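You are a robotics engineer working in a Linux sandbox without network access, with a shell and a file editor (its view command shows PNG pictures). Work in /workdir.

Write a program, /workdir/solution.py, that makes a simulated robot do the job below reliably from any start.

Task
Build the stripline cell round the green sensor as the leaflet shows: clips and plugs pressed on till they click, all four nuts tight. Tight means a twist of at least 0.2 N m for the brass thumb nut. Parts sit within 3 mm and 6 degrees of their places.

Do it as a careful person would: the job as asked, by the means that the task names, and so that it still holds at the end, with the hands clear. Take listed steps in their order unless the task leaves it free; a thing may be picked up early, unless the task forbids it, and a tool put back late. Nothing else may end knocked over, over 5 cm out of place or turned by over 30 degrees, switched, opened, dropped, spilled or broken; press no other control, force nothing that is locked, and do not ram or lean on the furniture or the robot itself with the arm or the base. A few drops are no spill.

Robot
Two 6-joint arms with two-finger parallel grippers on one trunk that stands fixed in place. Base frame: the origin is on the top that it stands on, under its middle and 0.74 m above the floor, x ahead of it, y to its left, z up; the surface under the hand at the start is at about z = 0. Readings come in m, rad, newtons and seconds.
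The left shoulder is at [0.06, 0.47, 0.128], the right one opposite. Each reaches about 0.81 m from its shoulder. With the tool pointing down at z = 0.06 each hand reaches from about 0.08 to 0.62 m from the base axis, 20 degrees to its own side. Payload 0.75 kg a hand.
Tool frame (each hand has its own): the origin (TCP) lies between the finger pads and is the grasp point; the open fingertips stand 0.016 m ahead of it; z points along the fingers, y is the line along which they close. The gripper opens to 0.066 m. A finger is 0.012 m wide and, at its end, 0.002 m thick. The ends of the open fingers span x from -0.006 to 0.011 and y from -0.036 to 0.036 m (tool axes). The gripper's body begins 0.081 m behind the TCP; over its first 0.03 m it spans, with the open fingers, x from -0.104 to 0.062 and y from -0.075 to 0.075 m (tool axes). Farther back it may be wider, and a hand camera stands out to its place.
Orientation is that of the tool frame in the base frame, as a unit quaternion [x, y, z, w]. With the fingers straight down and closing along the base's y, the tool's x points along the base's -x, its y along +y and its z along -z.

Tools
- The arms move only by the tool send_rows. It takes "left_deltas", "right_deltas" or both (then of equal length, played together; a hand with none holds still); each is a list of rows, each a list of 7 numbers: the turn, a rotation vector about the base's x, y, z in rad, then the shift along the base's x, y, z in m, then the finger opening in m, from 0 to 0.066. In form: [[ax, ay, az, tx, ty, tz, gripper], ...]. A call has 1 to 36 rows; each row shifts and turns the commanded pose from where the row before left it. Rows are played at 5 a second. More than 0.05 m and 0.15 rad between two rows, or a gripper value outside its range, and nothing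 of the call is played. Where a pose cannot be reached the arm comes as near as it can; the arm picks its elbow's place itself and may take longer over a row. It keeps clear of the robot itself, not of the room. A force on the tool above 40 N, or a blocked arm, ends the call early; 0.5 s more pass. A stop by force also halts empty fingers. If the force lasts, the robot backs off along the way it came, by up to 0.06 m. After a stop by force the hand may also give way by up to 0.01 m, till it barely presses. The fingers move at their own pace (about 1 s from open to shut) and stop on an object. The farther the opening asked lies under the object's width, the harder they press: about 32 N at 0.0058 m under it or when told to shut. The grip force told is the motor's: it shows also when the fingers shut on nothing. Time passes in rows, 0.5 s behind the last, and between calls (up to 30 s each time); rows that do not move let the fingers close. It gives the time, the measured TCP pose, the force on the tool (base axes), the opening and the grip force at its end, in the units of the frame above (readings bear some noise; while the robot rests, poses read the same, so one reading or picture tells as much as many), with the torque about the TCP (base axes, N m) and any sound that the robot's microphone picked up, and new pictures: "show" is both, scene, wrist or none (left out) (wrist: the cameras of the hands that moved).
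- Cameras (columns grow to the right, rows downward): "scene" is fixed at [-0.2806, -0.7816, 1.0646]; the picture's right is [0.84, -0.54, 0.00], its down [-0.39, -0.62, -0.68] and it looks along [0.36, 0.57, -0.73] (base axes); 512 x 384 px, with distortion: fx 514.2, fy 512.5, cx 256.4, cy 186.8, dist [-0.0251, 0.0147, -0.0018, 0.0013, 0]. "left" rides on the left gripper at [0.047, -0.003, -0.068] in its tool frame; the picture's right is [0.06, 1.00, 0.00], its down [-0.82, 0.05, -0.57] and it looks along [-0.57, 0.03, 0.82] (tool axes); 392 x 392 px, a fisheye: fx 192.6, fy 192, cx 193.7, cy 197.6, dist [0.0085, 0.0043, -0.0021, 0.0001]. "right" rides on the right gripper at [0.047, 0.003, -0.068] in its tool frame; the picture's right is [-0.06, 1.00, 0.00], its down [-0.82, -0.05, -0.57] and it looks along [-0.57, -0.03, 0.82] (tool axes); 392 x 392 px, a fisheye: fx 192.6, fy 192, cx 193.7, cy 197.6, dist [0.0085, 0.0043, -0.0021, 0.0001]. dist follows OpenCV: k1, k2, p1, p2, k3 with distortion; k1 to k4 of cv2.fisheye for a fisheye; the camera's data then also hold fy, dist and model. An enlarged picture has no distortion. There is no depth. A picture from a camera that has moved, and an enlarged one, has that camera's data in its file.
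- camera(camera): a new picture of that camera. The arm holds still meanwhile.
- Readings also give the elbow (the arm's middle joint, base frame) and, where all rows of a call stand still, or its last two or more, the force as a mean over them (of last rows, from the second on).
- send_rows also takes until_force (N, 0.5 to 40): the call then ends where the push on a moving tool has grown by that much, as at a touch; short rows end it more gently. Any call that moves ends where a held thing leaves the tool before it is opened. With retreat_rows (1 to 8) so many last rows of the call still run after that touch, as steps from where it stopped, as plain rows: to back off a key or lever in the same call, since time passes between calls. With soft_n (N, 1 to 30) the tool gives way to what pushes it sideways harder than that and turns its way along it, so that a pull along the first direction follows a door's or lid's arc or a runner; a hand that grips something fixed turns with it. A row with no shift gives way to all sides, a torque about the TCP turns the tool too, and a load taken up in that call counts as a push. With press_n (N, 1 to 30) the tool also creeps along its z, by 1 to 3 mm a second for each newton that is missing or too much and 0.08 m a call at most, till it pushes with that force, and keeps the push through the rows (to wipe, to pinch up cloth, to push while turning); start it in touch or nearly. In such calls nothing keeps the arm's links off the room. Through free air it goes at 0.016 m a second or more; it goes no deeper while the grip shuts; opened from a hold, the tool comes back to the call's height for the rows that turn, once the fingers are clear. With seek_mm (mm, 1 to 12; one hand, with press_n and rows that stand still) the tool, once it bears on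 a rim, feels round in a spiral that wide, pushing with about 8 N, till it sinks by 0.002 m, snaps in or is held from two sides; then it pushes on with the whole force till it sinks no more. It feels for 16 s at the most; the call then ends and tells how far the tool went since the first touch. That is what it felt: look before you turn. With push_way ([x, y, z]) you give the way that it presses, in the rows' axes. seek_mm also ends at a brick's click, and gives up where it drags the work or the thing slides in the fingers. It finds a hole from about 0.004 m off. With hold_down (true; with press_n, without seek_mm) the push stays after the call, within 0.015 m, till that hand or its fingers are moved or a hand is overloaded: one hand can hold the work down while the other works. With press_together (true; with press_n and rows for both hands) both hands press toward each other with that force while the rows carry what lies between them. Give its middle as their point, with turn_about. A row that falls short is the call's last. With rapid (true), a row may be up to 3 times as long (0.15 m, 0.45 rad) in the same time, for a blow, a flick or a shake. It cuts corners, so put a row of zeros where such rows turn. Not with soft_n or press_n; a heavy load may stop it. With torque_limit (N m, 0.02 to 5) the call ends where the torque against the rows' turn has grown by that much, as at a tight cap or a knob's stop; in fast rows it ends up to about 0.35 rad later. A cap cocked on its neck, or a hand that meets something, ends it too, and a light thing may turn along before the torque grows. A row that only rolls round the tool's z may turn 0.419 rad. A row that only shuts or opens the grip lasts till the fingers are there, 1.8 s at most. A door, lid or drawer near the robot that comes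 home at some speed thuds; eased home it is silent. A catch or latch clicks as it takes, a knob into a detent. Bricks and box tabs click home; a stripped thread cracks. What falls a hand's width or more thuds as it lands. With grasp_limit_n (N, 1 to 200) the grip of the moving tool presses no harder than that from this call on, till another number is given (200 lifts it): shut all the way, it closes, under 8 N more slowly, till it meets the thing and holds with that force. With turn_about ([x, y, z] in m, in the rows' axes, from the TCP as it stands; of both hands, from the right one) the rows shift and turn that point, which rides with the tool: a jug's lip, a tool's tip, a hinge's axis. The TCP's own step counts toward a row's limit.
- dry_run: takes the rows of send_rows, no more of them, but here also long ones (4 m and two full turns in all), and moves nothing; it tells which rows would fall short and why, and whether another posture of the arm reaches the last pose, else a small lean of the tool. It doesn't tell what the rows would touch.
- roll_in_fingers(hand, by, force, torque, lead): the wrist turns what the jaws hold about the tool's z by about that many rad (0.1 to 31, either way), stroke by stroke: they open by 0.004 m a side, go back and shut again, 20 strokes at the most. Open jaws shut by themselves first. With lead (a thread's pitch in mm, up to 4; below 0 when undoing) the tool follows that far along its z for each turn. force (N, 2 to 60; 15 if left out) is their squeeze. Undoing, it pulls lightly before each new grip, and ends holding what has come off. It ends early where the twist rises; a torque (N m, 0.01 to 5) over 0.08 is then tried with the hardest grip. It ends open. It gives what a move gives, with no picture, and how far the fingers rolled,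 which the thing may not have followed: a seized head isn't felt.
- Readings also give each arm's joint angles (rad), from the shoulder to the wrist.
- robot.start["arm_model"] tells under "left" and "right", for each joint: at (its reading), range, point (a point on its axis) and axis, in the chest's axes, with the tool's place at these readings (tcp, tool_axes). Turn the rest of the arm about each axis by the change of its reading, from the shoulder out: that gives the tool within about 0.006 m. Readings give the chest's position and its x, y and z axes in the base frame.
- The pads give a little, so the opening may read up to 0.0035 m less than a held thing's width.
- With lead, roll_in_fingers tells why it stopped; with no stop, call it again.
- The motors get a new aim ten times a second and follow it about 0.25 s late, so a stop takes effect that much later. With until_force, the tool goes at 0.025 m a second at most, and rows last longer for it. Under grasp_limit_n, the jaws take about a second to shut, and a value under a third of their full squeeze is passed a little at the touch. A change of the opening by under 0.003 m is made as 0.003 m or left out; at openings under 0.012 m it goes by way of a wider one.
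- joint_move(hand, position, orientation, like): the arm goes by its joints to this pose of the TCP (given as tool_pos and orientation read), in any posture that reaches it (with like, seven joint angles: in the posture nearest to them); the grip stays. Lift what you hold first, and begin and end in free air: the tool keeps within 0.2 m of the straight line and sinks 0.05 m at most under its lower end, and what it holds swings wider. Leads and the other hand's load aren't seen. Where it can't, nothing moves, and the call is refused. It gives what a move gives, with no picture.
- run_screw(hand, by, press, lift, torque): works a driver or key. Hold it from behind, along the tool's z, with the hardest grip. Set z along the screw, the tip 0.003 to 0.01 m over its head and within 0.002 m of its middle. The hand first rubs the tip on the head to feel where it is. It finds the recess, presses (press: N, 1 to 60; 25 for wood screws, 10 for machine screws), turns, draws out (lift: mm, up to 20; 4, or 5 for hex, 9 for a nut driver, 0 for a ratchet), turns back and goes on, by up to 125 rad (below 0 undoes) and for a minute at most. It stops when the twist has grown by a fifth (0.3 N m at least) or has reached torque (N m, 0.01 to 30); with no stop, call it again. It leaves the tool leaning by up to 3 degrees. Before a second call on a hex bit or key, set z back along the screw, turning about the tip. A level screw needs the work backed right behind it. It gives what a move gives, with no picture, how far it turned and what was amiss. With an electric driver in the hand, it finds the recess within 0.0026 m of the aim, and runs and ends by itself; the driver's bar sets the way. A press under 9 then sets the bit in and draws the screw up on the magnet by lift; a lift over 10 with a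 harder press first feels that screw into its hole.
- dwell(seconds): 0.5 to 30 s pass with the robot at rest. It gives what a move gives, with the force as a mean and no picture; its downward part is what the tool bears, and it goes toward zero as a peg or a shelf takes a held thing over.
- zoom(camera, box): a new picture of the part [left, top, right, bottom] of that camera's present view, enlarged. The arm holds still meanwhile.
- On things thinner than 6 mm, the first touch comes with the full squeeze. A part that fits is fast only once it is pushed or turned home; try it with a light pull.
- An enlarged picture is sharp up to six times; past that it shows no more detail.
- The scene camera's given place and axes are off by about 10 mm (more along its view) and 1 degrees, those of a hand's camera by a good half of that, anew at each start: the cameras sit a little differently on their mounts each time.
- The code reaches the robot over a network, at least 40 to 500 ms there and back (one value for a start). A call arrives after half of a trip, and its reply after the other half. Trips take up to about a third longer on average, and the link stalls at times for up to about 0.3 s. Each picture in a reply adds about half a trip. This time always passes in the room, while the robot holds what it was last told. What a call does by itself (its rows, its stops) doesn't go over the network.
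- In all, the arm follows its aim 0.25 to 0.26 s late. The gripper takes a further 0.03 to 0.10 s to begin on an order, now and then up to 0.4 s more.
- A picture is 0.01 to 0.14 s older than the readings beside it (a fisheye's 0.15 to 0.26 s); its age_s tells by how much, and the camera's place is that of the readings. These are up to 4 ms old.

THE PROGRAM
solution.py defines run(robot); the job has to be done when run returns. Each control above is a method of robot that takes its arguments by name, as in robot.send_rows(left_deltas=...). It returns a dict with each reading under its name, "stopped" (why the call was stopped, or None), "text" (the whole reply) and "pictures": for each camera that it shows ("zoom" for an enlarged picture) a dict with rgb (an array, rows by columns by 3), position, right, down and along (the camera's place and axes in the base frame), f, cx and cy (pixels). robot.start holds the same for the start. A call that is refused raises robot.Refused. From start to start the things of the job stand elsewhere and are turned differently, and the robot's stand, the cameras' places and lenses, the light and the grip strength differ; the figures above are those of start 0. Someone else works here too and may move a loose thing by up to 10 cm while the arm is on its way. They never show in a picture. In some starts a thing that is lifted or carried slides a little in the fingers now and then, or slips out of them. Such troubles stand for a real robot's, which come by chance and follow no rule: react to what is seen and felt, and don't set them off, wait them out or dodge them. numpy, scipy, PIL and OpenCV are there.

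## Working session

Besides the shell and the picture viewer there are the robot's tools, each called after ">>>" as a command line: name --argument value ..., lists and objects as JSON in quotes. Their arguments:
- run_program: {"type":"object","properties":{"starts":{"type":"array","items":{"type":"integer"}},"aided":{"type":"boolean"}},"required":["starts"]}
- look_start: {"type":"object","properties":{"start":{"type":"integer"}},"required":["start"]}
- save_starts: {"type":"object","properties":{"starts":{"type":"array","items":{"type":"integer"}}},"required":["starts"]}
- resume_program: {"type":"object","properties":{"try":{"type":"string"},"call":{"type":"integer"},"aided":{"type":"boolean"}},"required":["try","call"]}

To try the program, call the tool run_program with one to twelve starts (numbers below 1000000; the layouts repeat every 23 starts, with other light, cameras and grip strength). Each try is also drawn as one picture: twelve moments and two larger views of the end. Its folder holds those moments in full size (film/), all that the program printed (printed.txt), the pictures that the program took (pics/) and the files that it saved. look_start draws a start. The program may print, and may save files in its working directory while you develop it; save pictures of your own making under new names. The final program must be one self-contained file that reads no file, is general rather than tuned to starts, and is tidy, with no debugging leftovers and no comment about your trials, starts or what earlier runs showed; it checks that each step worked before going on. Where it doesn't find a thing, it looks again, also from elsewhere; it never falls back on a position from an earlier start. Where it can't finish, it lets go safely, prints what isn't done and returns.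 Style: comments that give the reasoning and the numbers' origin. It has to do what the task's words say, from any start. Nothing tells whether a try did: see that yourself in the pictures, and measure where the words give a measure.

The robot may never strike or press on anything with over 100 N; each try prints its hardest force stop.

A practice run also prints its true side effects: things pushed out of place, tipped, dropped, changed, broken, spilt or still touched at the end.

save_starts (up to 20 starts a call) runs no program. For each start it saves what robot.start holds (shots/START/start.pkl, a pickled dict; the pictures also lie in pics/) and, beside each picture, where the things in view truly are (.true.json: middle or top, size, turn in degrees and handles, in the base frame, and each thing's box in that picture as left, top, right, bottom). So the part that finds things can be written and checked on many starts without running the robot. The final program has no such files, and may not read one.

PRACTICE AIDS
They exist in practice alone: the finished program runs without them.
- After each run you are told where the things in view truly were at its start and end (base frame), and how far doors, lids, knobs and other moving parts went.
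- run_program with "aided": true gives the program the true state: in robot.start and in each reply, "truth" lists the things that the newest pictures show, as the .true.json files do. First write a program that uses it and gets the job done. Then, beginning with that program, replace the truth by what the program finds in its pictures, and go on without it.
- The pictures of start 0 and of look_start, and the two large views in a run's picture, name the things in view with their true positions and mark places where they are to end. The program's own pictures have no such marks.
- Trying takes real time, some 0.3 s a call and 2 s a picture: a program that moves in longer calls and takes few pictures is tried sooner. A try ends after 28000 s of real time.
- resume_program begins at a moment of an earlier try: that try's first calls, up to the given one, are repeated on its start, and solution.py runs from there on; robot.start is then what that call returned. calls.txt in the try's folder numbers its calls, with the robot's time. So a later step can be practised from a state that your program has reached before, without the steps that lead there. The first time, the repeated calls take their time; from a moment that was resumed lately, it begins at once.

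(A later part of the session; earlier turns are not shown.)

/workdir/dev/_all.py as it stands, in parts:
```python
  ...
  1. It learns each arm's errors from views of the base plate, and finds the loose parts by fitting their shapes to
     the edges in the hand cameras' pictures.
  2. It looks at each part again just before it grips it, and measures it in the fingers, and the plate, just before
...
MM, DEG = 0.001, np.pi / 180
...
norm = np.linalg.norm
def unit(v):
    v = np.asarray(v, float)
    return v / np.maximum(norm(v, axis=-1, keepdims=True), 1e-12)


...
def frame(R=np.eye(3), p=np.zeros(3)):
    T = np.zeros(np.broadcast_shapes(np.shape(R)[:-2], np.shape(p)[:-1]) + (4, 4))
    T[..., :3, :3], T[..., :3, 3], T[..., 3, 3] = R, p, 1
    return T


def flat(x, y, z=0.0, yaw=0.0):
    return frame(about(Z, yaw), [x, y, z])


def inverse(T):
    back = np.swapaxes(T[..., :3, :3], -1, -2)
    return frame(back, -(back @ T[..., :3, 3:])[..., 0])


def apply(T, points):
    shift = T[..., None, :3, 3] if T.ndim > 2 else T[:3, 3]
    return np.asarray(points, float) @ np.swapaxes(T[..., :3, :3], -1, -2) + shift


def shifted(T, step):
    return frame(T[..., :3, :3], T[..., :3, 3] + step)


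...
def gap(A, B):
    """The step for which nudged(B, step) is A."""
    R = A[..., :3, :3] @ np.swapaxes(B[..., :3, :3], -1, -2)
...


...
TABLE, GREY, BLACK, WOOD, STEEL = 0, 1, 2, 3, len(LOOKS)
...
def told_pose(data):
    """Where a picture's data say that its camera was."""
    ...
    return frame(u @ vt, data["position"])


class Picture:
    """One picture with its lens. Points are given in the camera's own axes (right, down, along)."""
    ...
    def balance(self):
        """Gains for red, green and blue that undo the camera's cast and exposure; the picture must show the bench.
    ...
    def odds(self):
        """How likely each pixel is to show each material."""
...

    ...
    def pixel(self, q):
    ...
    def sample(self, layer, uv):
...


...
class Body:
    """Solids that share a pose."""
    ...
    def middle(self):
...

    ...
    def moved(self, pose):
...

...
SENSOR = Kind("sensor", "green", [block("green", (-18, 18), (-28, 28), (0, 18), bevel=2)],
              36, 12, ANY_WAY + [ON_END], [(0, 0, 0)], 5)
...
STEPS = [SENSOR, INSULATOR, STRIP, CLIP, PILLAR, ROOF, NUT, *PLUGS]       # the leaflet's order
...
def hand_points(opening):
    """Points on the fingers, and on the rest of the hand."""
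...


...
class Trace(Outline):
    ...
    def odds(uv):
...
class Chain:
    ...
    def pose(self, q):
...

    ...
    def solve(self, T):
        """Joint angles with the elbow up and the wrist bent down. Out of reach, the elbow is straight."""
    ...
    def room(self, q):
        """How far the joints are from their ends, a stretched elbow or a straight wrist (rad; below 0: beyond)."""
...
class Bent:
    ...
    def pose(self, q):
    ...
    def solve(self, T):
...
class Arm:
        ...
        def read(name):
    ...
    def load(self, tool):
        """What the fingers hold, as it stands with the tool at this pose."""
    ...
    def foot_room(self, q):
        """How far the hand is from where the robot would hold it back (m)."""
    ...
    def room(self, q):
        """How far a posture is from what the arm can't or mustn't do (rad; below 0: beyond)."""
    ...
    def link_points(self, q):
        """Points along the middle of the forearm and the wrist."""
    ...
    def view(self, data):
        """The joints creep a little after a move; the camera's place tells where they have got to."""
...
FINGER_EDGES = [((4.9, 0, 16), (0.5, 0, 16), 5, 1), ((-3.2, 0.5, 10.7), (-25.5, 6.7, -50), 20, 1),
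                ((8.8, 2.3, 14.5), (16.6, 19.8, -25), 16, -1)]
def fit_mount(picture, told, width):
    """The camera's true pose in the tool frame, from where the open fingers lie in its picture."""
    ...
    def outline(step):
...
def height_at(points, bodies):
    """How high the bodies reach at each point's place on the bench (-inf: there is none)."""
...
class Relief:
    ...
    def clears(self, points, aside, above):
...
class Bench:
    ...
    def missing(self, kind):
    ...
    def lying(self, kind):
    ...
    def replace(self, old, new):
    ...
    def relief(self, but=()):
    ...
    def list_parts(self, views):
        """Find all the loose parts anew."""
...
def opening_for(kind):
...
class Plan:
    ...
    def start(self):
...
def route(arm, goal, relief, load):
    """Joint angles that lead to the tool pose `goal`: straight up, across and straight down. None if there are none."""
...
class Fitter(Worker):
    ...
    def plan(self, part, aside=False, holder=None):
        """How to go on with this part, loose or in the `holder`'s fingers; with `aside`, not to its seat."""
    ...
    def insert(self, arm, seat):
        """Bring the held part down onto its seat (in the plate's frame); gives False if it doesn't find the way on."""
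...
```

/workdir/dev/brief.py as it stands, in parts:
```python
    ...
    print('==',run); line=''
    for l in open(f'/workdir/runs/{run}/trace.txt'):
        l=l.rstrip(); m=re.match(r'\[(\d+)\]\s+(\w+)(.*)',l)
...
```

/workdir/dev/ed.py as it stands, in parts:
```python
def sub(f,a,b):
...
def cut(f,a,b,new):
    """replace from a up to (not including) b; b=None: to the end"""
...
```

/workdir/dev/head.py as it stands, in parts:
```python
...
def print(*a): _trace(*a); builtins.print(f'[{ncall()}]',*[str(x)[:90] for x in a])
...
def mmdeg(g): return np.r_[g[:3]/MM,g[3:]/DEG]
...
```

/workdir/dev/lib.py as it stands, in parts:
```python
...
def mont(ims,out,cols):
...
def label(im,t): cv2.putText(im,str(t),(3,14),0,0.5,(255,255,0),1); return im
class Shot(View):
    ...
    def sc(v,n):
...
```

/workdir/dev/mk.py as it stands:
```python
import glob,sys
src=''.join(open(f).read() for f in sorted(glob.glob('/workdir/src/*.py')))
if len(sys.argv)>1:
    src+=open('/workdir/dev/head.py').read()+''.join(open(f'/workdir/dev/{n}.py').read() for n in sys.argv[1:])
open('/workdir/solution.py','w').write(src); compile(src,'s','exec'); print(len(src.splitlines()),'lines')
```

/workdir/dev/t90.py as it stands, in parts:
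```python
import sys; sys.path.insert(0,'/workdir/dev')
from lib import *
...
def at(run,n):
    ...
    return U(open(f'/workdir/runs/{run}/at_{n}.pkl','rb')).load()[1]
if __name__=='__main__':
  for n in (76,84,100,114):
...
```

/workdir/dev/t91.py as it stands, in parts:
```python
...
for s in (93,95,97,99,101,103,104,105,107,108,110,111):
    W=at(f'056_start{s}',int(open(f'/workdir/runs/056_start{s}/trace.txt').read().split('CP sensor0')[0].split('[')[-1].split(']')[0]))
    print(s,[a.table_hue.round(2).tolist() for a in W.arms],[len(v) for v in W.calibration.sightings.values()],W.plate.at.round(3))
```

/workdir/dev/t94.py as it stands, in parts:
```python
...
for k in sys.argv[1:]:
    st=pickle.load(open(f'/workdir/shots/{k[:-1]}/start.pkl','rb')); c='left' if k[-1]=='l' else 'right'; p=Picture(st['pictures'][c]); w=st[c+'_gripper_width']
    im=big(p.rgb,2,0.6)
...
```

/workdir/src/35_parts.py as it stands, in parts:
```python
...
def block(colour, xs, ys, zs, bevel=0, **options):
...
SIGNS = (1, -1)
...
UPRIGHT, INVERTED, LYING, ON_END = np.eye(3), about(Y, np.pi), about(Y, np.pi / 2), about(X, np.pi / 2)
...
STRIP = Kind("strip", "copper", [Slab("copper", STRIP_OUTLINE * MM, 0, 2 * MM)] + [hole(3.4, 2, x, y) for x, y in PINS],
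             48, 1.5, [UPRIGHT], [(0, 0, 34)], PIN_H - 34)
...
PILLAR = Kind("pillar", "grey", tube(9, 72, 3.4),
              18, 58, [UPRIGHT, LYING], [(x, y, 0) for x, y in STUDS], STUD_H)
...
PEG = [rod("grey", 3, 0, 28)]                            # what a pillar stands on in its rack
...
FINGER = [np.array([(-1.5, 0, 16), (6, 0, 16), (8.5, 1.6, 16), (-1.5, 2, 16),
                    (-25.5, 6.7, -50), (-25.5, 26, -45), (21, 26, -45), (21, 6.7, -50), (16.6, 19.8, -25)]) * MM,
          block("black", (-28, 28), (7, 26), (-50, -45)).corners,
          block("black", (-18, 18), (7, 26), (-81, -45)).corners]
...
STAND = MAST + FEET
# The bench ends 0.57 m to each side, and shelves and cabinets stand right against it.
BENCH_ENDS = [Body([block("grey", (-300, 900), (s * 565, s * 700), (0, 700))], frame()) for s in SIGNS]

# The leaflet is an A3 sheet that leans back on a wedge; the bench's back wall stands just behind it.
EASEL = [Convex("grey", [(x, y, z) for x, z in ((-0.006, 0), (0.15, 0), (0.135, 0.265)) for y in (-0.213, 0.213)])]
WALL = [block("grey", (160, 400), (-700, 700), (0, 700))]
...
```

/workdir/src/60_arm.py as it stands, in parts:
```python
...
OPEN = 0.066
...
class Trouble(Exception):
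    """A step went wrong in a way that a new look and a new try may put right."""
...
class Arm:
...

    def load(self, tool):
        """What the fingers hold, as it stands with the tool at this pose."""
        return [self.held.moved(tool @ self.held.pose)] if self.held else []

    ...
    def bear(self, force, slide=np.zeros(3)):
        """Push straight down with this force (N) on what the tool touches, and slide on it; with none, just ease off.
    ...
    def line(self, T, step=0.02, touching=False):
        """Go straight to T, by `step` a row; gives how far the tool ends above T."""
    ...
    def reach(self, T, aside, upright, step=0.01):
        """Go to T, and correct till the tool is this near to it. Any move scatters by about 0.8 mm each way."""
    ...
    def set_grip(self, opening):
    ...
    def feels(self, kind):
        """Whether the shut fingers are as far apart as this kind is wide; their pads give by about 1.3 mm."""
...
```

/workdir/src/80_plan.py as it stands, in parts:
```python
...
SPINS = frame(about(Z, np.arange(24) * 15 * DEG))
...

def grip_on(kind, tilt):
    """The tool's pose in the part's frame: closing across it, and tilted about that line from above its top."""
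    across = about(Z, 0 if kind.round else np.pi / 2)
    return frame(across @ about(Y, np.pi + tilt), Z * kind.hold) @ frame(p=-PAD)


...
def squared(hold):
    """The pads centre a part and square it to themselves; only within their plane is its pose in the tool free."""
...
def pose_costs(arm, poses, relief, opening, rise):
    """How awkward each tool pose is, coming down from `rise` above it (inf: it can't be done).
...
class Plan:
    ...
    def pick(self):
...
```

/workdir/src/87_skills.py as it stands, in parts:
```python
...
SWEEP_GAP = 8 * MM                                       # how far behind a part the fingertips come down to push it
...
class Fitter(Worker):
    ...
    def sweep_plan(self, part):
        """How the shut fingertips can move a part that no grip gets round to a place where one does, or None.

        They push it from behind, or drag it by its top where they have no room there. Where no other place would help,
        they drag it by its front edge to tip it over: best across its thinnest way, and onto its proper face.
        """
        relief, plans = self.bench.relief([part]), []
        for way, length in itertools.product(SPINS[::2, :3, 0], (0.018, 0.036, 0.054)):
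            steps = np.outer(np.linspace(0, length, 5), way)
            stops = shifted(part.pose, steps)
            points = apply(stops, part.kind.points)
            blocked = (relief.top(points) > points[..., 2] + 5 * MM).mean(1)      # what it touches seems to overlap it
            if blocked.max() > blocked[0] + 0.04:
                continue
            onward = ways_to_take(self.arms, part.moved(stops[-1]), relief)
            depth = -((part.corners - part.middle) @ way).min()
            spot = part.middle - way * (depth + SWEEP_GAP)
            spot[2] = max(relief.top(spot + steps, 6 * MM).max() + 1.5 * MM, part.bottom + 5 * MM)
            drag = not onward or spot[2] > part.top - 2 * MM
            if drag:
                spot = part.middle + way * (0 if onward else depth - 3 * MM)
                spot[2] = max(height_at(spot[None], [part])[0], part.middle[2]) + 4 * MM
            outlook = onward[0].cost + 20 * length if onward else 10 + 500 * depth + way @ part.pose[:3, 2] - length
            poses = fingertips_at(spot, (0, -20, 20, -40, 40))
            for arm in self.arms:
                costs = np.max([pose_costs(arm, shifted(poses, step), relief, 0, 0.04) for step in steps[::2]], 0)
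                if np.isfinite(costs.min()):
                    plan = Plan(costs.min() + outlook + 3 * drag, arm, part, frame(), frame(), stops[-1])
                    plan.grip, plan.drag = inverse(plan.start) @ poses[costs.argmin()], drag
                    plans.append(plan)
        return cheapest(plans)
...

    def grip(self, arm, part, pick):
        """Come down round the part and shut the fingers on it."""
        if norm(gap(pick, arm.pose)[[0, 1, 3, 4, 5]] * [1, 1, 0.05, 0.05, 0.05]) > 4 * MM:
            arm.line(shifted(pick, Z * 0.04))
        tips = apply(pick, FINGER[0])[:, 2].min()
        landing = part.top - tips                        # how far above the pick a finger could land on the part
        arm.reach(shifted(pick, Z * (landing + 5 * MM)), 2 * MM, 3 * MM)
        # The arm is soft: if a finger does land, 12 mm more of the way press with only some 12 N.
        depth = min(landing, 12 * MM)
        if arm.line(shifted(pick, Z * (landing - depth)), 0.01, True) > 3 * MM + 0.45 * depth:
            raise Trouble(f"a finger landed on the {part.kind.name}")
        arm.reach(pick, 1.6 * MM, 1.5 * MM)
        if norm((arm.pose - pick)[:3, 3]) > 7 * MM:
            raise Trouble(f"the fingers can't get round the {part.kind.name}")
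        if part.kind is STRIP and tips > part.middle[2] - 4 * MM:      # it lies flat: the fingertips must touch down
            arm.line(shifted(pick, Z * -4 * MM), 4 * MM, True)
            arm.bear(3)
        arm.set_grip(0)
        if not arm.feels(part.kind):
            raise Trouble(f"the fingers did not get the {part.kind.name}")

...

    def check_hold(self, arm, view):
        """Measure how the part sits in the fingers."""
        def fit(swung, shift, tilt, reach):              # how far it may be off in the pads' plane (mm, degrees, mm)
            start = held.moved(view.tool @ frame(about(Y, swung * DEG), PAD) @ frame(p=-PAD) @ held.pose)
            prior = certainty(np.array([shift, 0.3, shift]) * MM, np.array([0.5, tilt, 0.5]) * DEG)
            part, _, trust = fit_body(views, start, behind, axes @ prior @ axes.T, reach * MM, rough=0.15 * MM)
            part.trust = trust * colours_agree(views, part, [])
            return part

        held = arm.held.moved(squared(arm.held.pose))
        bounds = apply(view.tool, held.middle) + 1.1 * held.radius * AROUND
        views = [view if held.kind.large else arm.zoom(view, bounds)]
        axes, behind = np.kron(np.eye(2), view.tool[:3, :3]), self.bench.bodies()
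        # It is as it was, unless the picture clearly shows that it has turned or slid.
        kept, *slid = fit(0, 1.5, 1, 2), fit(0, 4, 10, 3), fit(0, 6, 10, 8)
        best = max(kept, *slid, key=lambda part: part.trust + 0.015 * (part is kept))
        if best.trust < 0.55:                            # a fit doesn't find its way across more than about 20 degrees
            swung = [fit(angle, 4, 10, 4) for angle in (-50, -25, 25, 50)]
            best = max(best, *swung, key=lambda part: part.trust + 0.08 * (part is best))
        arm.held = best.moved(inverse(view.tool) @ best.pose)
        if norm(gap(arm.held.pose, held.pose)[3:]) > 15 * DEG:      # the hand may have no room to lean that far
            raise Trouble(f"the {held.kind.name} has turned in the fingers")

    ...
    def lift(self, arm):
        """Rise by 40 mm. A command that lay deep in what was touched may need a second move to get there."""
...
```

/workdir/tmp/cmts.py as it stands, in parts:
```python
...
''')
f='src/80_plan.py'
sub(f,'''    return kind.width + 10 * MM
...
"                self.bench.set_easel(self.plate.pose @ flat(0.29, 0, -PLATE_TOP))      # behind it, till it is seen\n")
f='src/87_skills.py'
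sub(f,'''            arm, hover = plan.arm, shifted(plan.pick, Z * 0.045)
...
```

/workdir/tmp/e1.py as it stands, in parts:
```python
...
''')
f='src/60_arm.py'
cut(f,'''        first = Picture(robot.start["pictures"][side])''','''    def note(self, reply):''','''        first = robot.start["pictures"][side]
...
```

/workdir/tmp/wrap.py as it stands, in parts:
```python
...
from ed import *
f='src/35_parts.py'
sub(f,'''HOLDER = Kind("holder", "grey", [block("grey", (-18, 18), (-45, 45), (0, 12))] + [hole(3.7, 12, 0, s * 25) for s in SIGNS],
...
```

View /workdir/tmp/m.png

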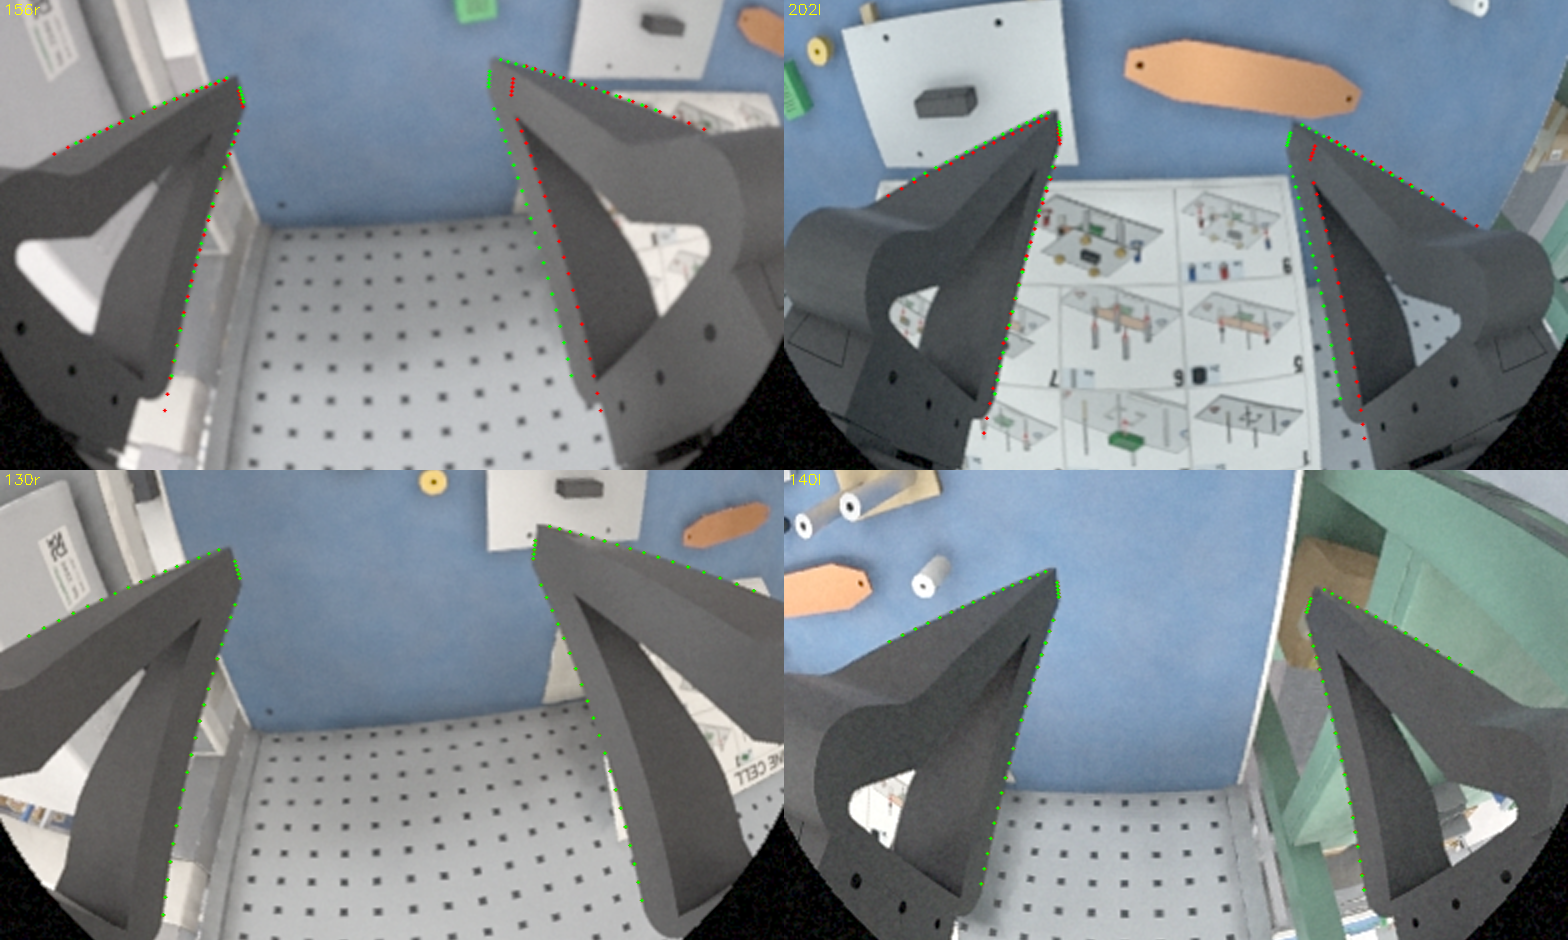

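```bash
cd /workdir && cat > dev/t95.py <<'EOF'
import sys; sys.path.insert(0,'/workdir/dev')
from t90 import *
import json
def data(run,name):
    d=json.load(open(f'/workdir/runs/{run}/pics/{name}.json')); d['rgb']=cv2.imread(f'/workdir/runs/{run}/pics/{name}.png')[...,::-1].copy(); return d
def first_cp(run): return at(run,int(open(f'/workdir/runs/{run}/trace.txt').read().split('CP sensor0')[0].split('[')[-1].split(']')[0]))
def score(p,mount,w):
    P=[];A=[];S=[]
    for s in(1,-1):
        for a,b,n,side in FINGER_EDGES: P+=list((np.linspace(a,b,n)*MM+Y*w/2)*[1,s,1]); A+=[unit(np.subtract(b,a))*[1,s,1]]*n; S+=[s*side]*n
    P,A,S=map(np.array,(P,A,S)); uv=p.pixel(apply(inverse(mount),P)); t=unit(p.pixel(apply(inverse(mount),P+1e-4*A))-uv); n=t[:,::-1]*[-1,1]*S[:,None]
    b=np.ascontiguousarray(p.odds[...,BLACK]); return float((p.sample(b,uv-2*n)*(1-p.sample(b,uv+2*n))).mean())
if __name__=='__main__':
    B=pickle.load(open('/workdir/tmp/mount_new2.pkl','rb')); sc={}
    for k,(g,gains,m) in B.items():
        st=pickle.load(open(f'/workdir/shots/{k[:-1]}/start.pkl','rb')); c='left' if k[-1]=='l' else 'right'
        sc[k]=score(Picture(st['pictures'][c],gains),m,st[c+'_gripper_width'])
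    print(np.percentile(list(sc.values()),[0,2,10,50,100]),[(k,round(sc[k],2)) for k in sorted(sc,key=sc.get)[:6]])
    for s in (93,95,97,99,101,103,104,105,107,108,110,111):
        W=first_cp(f'056_start{s}'); o=[]
        for a in W.arms:
            d=data(f'056_start{s}',f'000_{a.side}'); p=Picture(d,Picture(d).balance()); m=fit_mount(p,a.told_mount,0.066)
            o+=[mmdeg(gap(m,a.mount))[:3].round(1).tolist(),round(score(p,m,0.066),2),round(score(p,a.mount,0.066),2)]
        print(s,o)
EOF
python dev/t95.py
```

```text
[0.6778 0.7381 0.8338 0.8968 0.956 ] [('176l', 0.68), ('179l', 0.7), ('156r', 0.73), ('140l', 0.74), ('130r', 0.74), ('163l', 0.74)]
93 [[0.1, 0.0, -0.1], 0.86, 0.86, [0.1, 0.0, -0.1], 0.9, 0.9]
95 [[0.0, 0.0, 0.0], 0.92, 0.92, [0.0, -0.0, -0.0], 0.91, 0.91]
97 [[-0.0, -0.1, 0.0], 0.69, 0.69, [0.0, -0.0, -0.0], 0.94, 0.93]
99 [[-0.1, -0.0, 0.2], 0.93, 0.93, [-0.1, -0.0, 0.1], 0.93, 0.94]
101 [[-0.1, 0.0, 0.2], 0.9, 0.9, [-0.0, -0.0, 0.1], 0.86, 0.86]
103 [[0.1, -0.0, -0.1], 0.94, 0.94, [0.1, 0.0, -0.1], 0.92, 0.92]
104 [[0.0, -0.0, -0.0], 0.88, 0.88, [0.0, 0.1, 0.0], 0.89, 0.89]
105 [[-0.0, 0.0, 0.0], 0.85, 0.85, [-0.0, -0.0, -0.0], 0.91, 0.91]
107 [[0.1, -0.1, -0.1], 0.78, 0.77, [0.1, 0.0, -0.1], 0.91, 0.91]
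108 [[-0.1, -0.0, 0.1], 0.9, 0.9, [-0.0, 0.1, 0.1], 0.83, 0.83]
110 [[0.0, 0.0, -0.1], 0.91, 0.91, [-0.0, 0.2, -0.2], 0.85, 0.84]
111 [[2.5, 3.5, -8.1], 0.87, 0.58, [0.0, -0.0, -0.0], 0.93, 0.93]
```

```bash
cd /workdir
cat > dev/t96.py <<'EOF'
import sys; sys.path.insert(0,'/workdir/dev')
from t95 import *
W=at('056_start105',43); p=W.bench.lying(SENSOR)[0]; pl=W.plan(p); a=pl.arm; print(a.side,pl.cost,pl.direct,[x.side for x in W.parked],a.pose[:3,3],a.q,a.room(a.q))
a.grip=opening_for(SENSOR); goal=shifted(pl.pick,Z*0.045); rel=W.bench.relief()
print(route(a,goal,rel,np.zeros((0,3))) is None, 'goal',goal[:3,3],goal[:3,2])
for name,T in(('up',a.pose),('down',goal)):
    q=a.solve(shifted(T,np.outer(np.arange(12)*0.02,Z))); print(name,a.room(q).round(2),a.foot_room(q).round(3))
    pts=np.vstack(hand_points(0.066)); th=apply(a.bent.pose(q),pts); print('  ',rel.clears(th,.008,.008)*1,rel.clears(a.link_points(q),.048,.038)*1,th[...,2].min(-1).round(3))
print(a.solve(goal))
EOF
python dev/t96.py
```

```text
right 3.0395681279481743 True ['left'] [ 0.5099 -0.3003  0.2008] [0.3639 0.4373 1.0521 0.0124 1.67   0.36  ] 0.49915671423996444
True goal [ 0.0773 -0.3226  0.0694] [-0.0015 -0.1756 -0.9845]
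up [ 0.5   0.43  0.34  0.25  0.08 -0.3  -0.3  -0.3  -0.3  -0.3  -0.3  -0.3 ] [0.369 0.377 0.384 0.393 0.402 0.411 0.409 0.407 0.405 0.403 0.402 0.4  ]
   [1 1 1 1 1 1 1 1 1 1 1 1] [1 1 1 1 1 1 1 1 1 1 1 1] [0.185 0.205 0.225 0.245 0.265 0.284 0.296 0.307 0.318 0.328 0.338 0.346]
down [0.51 0.56 0.6  0.66 0.63 0.56 0.49 0.42 0.36 0.29 0.23 0.16] [0.022 0.028 0.036 0.047 0.059 0.072 0.086 0.101 0.117 0.134 0.151 0.168]
   [1 1 1 1 1 1 1 1 1 1 1 1] [0 0 0 0 0 0 0 0 0 0 0 0] [0.053 0.073 0.093 0.113 0.133 0.153 0.173 0.193 0.213 0.233 0.253 0.273]
[ 1.4809 -0.427   2.5661 -0.0091  1.2012 -0.0922]
```

```bash
cd /workdir && python tmp/tile.py tmp/m.png 4 390 $(for s in 115 116 117 118 119 120 121 122 123 124 125 126; do echo shots/$s/pics/000_scene.png; done)
```

```text
(no output)
```

View /workdir/tmp/m.png

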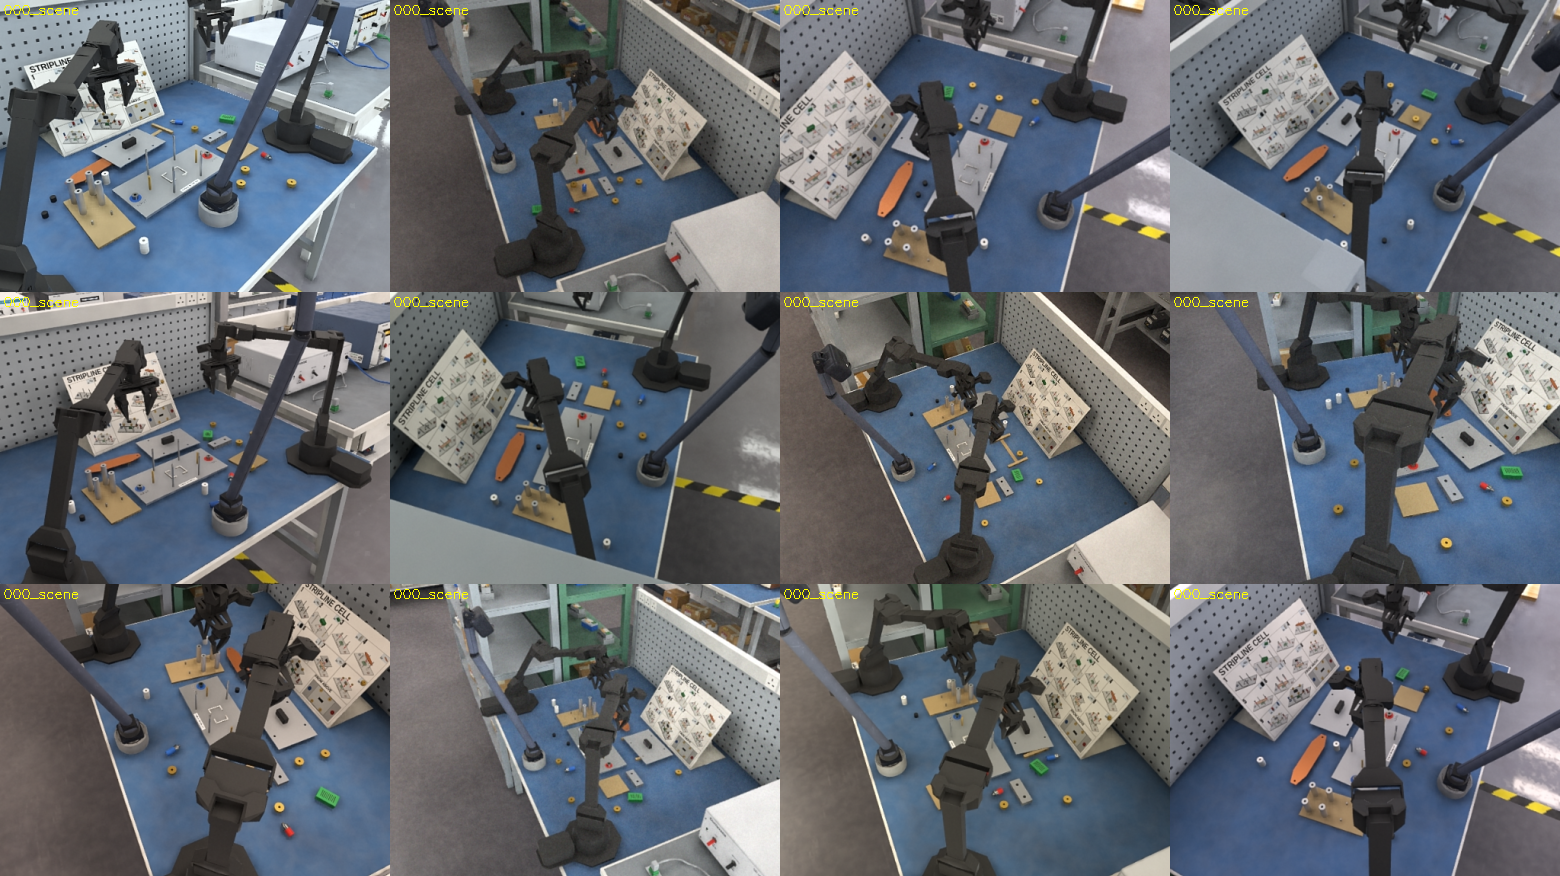

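```bash
cd /workdir && cat > tmp/e3.py <<'EOF'
import sys; sys.path.insert(0,'dev')
from ed import *
cut('src/35_parts.py','# The bench ends 0.57 m','\n# The leaflet is an A3','''# The bench ends 0.57 m to each side. Shelves stand right against it on the left, and low instruments on the right.
BENCH_ENDS = [Body([block("grey", (-300, 900), (s * 565, s * 700), (0, top))], frame())
              for s, top in zip(SIGNS, (700, 250))]
''')
f='src/87_skills.py'
sub(f,'''        for way, length in itertools.product(SPINS[::2, :3, 0], (0.018, 0.036, 0.054)):
''','''        level = unit(part.pose[:3, np.abs(part.pose[2, :3]).argmin()] * [1, 1, 0])      # one of its own axes
        for way, length in itertools.product(SPINS[::2, :3, :3] @ level, (0.018, 0.036, 0.054)):
''')
sub(f,'''                spot[2] = max(height_at(spot[None], [part])[0], part.middle[2]) + 4 * MM
''','''                spot[2] = height_at(spot[None], [part])[0] + 4 * MM
                if np.isinf(spot[2]):                    # aslant to its faces, that spot lies beside it
                    continue
''')
cut(f,'''    def grip(self, arm, part, pick):''','''    def check_hold(''','''    def come_down(self, arm, part, pick):
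        """Lower the fingers past the part's top to this pose."""
        if norm(gap(pick, arm.pose)[[0, 1, 3, 4, 5]] * [1, 1, 0.05, 0.05, 0.05]) > 4 * MM:
            arm.line(shifted(pick, Z * 0.04))
        landing = max(part.top - tip_height(pick), 0)    # how far above the pick a finger could land on the part
        arm.reach(shifted(pick, Z * (landing + 5 * MM)), 2 * MM, 3 * MM)
        # The arm is soft: if a finger does land, 12 mm more of the way press with only some 12 N.
        depth = min(landing, 12 * MM)
        if arm.line(shifted(pick, Z * (landing - depth)), 0.01, True) > 3 * MM + 0.45 * depth:
            raise Trouble(f"a finger landed on the {part.kind.name}")
        arm.reach(pick, 1.6 * MM, 1.5 * MM)
        if norm((arm.pose - pick)[:3, 3]) > 7 * MM:
            raise Trouble(f"the fingers can't get down at the {part.kind.name}")

    def grip(self, arm, part, pick):
        """Come down round the part and shut the fingers on it."""
        self.come_down(arm, part, pick)
        if part.kind is STRIP and tip_height(pick) > part.middle[2] - 4 * MM:      # it lies flat: touch down beside it
            arm.line(shifted(pick, Z * -4 * MM), 4 * MM, True)
            arm.bear(3)
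        arm.set_grip(0)
        if not arm.feels(part.kind):
            raise Trouble(f"the fingers did not get the {part.kind.name}")

    def take(self, plan):
        arm, part = plan.arm, plan.part
        relief, least = self.bench.relief([part]), opening_for(part.kind)
        arm.grip = min((min(least + 8 * MM, OPEN), least),      # wider, if that costs no room
                       key=lambda opening: pose_costs(arm, plan.pick[None], relief, opening, 0.04)[0])
        self.bench.replace(part, None)                   # if it is missed, it has to be looked for anew
        with arm.trying(plan.pick):
            self.grip(arm, part, plan.pick)
        arm.held = part.moved(squared(inverse(arm.pose) @ plan.start))
        if part.kind is PILLAR and part.rest is UPRIGHT and part.bottom > 4 * MM:
            self.bench.pegs.append(Body(PEG, flat(*part.at)))
        arm.line(shifted(arm.pose, Z * 0.04), 0.01)

    def sweep(self, plan):
        """Come down behind the part, or on it, with shut fingers, and move it to the plan's goal."""
        arm, way = plan.arm, (plan.goal - plan.part.pose)[:3, 3]
        arm.set_grip(0)
        with arm.trying(plan.pick):
            self.come_down(arm, plan.part, plan.pick)
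            if plan.drag:
                arm.line(shifted(plan.pick, Z * -6 * MM), 4 * MM, True)
                arm.bear(3, way)
            else:
                for step in np.linspace(0, way + unit(way) * (SWEEP_GAP - 4 * MM), 7)[1:]:
                    arm.line(shifted(plan.pick, step), 4 * MM, True)
                    if -arm.force @ unit(way) > 12:      # more than friction reads as: it would push other things along
                        break
        arm.bear(0)
        self.lift(arm)

''')
sub('src/80_plan.py','''def grip_on(kind, tilt):''','''def tip_height(T):
    return apply(T, FINGER[0])[:, 2].min()


def grip_on(kind, tilt):''')
sub('src/60_arm.py','''    def load(self, tool):''','''    @contextlib.contextmanager
    def trying(self, pose):
        """If the work at this tool pose runs into trouble, shun that pose from then on."""
        try:
            yield
        except Trouble:
            self.shunned.append(pose)
            raise

    def load(self, tool):''')
EOF
python tmp/e3.py; python dev/lint.py; grep -nE '^.{121,}$' src/*.py | cut -c1-200; python dev/t90.py | head -4 | cut -c1-200; python dev/t96.py | head -2;  for s in 103 107 110; do echo == $s; grep -E 'CP|take|seen|hunt|Troub' runs/056_start$s/trace.txt | cut -c1-150 | tail -11; done
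```

```text
unused def run
unused arg edges eye
unused arg edges step
long Counter()
76 [ 0.0642 -0.214   0.0187] [[-0.0, -0.69, 0.72], [-0.0, 0.72, 0.69], [-1.0, 0.0, -0.0]] plate [ 0.2819 -0.0223  0.012 ]
 ways []
 plan None
 sweep right 16.488016326256705 True [-0.0391 -0.0372  0.    ] pick [ 0.0618 -0.217   0.0568] [ 0.  0. -1.] [-0.866 -0.5   -0.   ] foot 0.08864470755651335
right 3.0395681279481743 True ['left'] [ 0.5099 -0.3003  0.2008] [0.3639 0.4373 1.0521 0.0124 1.67   0.36  ] 0.49915671423996444
False goal [ 0.0773 -0.3226  0.0694] [-0.0015 -0.1756 -0.9845]
== 103
[94]   seen insulator l NONE
Trouble: the insulator is no longer where it was
[96] CP insulator1 212 619
[105]   seen insulator l [-0.1  1.2  2.3  0.8  0.2] 0.78 U 2.23
[105] hunt insulator [([0.404, 0.067, 0.019], 'U', 0.78)]
[109]   seen insulator l [ 0.1  0.2 -0.4  0.   0. ] 0.76 U 1.83
[109] take insulator l direct 1.01 20 20 [0.405, 0.067, 0.019]
[130]   seen insulator l [-0.1  0.7  0.8 -0.   0.1] 0.64 U 12.73
[130] CP strip0 272 671
[133]   seen strip l [-0.2  1.   0.4 -0.7  5. ] 0.79 U 10.95
[133] take strip l direct 0.55 2 0 [0.456, 0.115, 0.014]
== 107
[107] hunt insulator [([-0.072, 0.174, 0.019], 'U', 0.78)]
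[110]   seen insulator l [-0.1  0.  -1.   0.1 -0. ] 0.75 U 1.03
[110] take insulator l direct 0.73 10 10 [-0.072, 0.174, 0.018]
[140]   seen insulator l [ 0.7 -0.3  1.2  0.1 -0.1] 0.68 U 13.12
[140] CP strip0 242 638
[142]   seen strip l [ 0.9 -0.7  0.7  0.8  2.5] 0.79 U 12.69
[142] take strip l direct 0.31 2 0 [0.4, 0.124, 0.015]
[160]   seen strip l [ 0.7 -0.2  0.2  0.2  1. ] 0.78 U 45.55
[160] CP clip0 272 664
[163]   seen clip l [-0.9 -0.3 -1.3 -0.6 -2.4] 0.71 U -0.52
[163] take clip l direct 0.39 10 10 [0.297, 0.181, 0.007]
== 110
[46] take sensor r direct 0.35 0 0 [0.399, -0.326, 0.01]
[74]   seen sensor r [-1.1  1.4 -0.6  0.2  0.4] 0.76 U 11.17
[74] CP insulator0 167 573
[78]   seen insulator l [ 0.7  0.4 -0.2  0.5 -0.3] 0.77 U 1.66
[78] take insulator l direct 0.34 0 0 [0.312, 0.324, 0.019]
[102]   seen insulator l [-0.   0.2  1.9  0.2 -0.2] 0.49 U 13.83
[102] CP insulator1 206 608
[105]   seen insulator l NONE
Trouble: the insulator is no longer where it was
[107] CP insulator1 217 619
[131]   seen insulator r NONE
```

```bash
cd /workdir && cat > dev/t97.py <<'EOF'
import sys; sys.path.insert(0,'/workdir/dev')
from t95 import *
def wide_views(run,W,n=20):
    V=[]; A={a.side:copy.copy(a) for a in W.arms}
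    for a in A.values(): a.gains=Picture(data(run,f'000_{a.side}')).balance(); a.trim=frame(); a.width=OPEN
    for f in sorted(glob.glob(f'/workdir/runs/{run}/pics/*t.png'))[2:2+n]:
        name=os.path.basename(f)[:-4]; a=A[name.split('_')[1]]; d=data(run,name)
        a.q=a.chain.solve(told_pose(d)@inverse(a.told_mount)); V.append(a.view(d))
    return V
if __name__=='__main__':
  for s in sys.argv[1:]:
    run=f'056_start{s}'; W=first_cp(run); old=W.bench.loose; V=wide_views(run,W); B=W.bench; B.floor[:]=np.inf; B.list_parts(V)
    print(s,'missing',[(k.name,B.missing(k)) for k in STEPS if B.missing(k)])
    print('  ',[(p.kind.name[:4],round(float(p.trust),2),round(min([norm(p.middle-o.middle)/MM for o in old if o.kind is p.kind]+[99]))) for p in B.loose])
    if s=='104': mont([label(outline(v,B.loose,big(np.uint8(np.clip(v.soft**2-4,0,255)),1),1),i) for i,v in enumerate(V) if i in(0,2,15,16,17,18,19,12)],'/workdir/tmp/m.png',4)
EOF
(python dev/t97.py 104 110 > tmp/o1.txt &) ; python dev/t97.py 107 93; sleep 15; cat tmp/o1.txt
```

```text
107 missing []
   [('roof', 0.81, 0), ('stri', 0.8, 0), ('hold', 0.74, 0), ('sens', 0.77, 0), ('blue', 0.83, 0), ('red ', 0.83, 0), ('nut', 0.69, 0), ('nut', 0.69, 0), ('nut', 0.68, 1), ('nut', 0.5, 4), ('insu', 0.76, 0), ('insu', 0.76, 0), ('pill', 0.64, 0), ('pill', 0.67, 0), ('pill', 0.61, 0), ('pill', 0.63, 0), ('clip', 0.75, 0), ('clip', 0.75, 0)]
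93 missing []
   [('roof', 0.82, 0), ('stri', 0.78, 0), ('hold', 0.73, 0), ('sens', 0.79, 0), ('blue', 0.66, 1), ('red ', 0.82, 0), ('nut', 0.72, 0), ('nut', 0.7, 0), ('nut', 0.72, 0), ('nut', 0.67, 1), ('insu', 0.77, 0), ('insu', 0.76, 0), ('pill', 0.64, 0), ('pill', 0.66, 0), ('pill', 0.68, 0), ('pill', 0.65, 0), ('clip', 0.66, 0), ('clip', 0.71, 0)]
104 missing []
   [('roof', 0.8, 99), ('stri', 0.8, 0), ('hold', 0.68, 99), ('sens', 0.79, 99), ('blue', 0.79, 99), ('red ', 0.72, 99), ('nut', 0.67, 99), ('nut', 0.68, 99), ('nut', 0.63, 99), ('nut', 0.58, 99), ('insu', 0.75, 0), ('pill', 0.54, 0), ('pill', 0.53, 0), ('pill', 0.51, 0), ('pill', 0.41, 0), ('insu', 0.65, 0), ('clip', 0.65, 0), ('clip', 0.69, 0)]
110 missing []
   [('roof', 0.82, 0), ('stri', 0.57, 0), ('hold', 0.7, 0), ('sens', 0.78, 0), ('blue', 0.82, 0), ('red ', 0.83, 0), ('nut', 0.66, 0), ('nut', 0.65, 0), ('nut', 0.6, 0), ('nut', 0.64, 0), ('insu', 0.75, 0), ('insu', 0.68, 0), ('pill', 0.63, 0), ('pill', 0.63, 0), ('pill', 0.65, 0), ('pill', 0.69, 0), ('clip', 0.68, 0), ('clip', 0.76, 0)]
```

View /workdir/tmp/m.png

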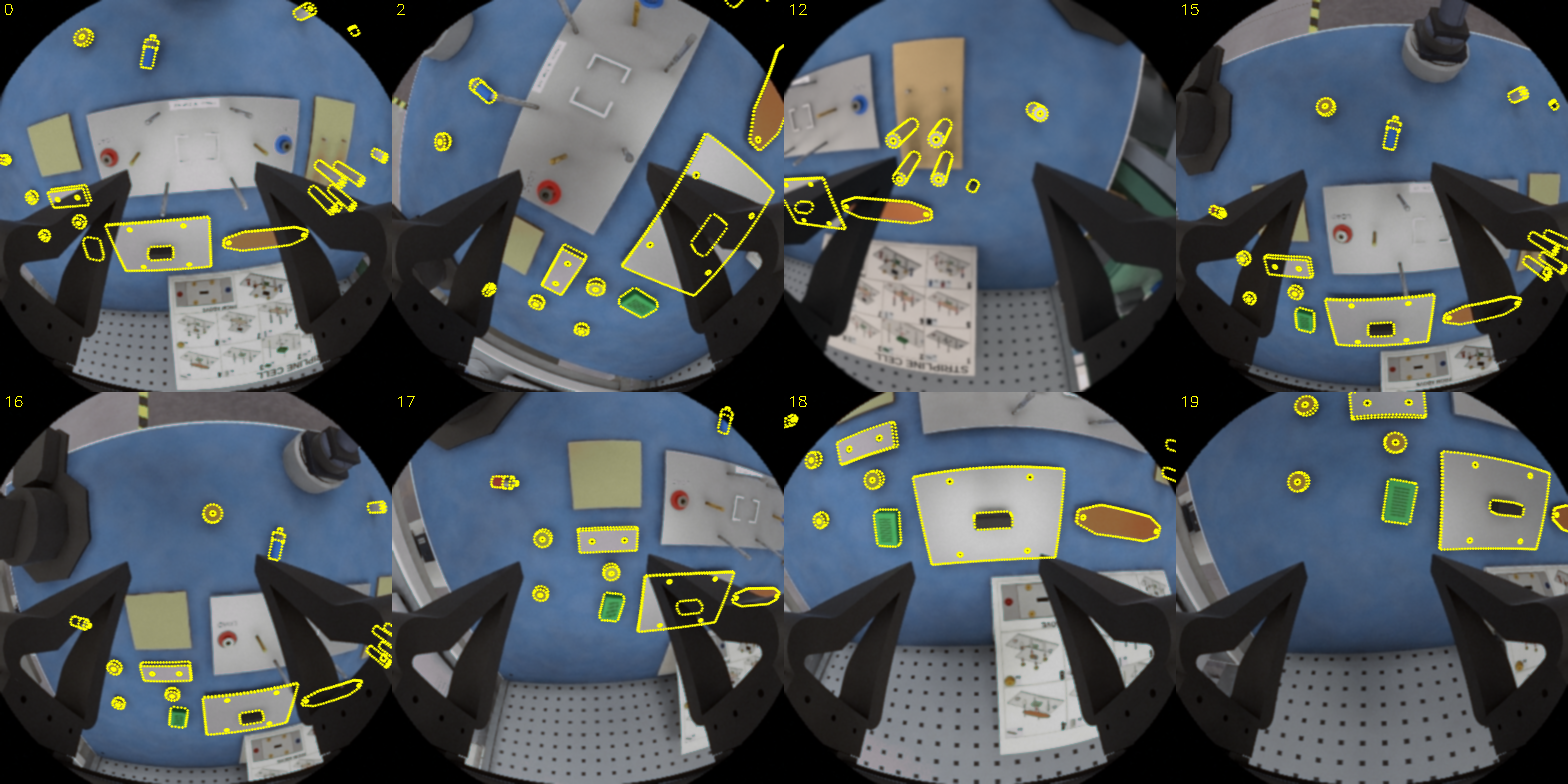

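```bash
cd /workdir && python dev/mk.py spies
rm -rf runs/0[0-3]*_start*/pics runs/04*_start*/pics 2>/dev/null; du -sh runs
```

```text
2664 lines
4.5G	runs
```

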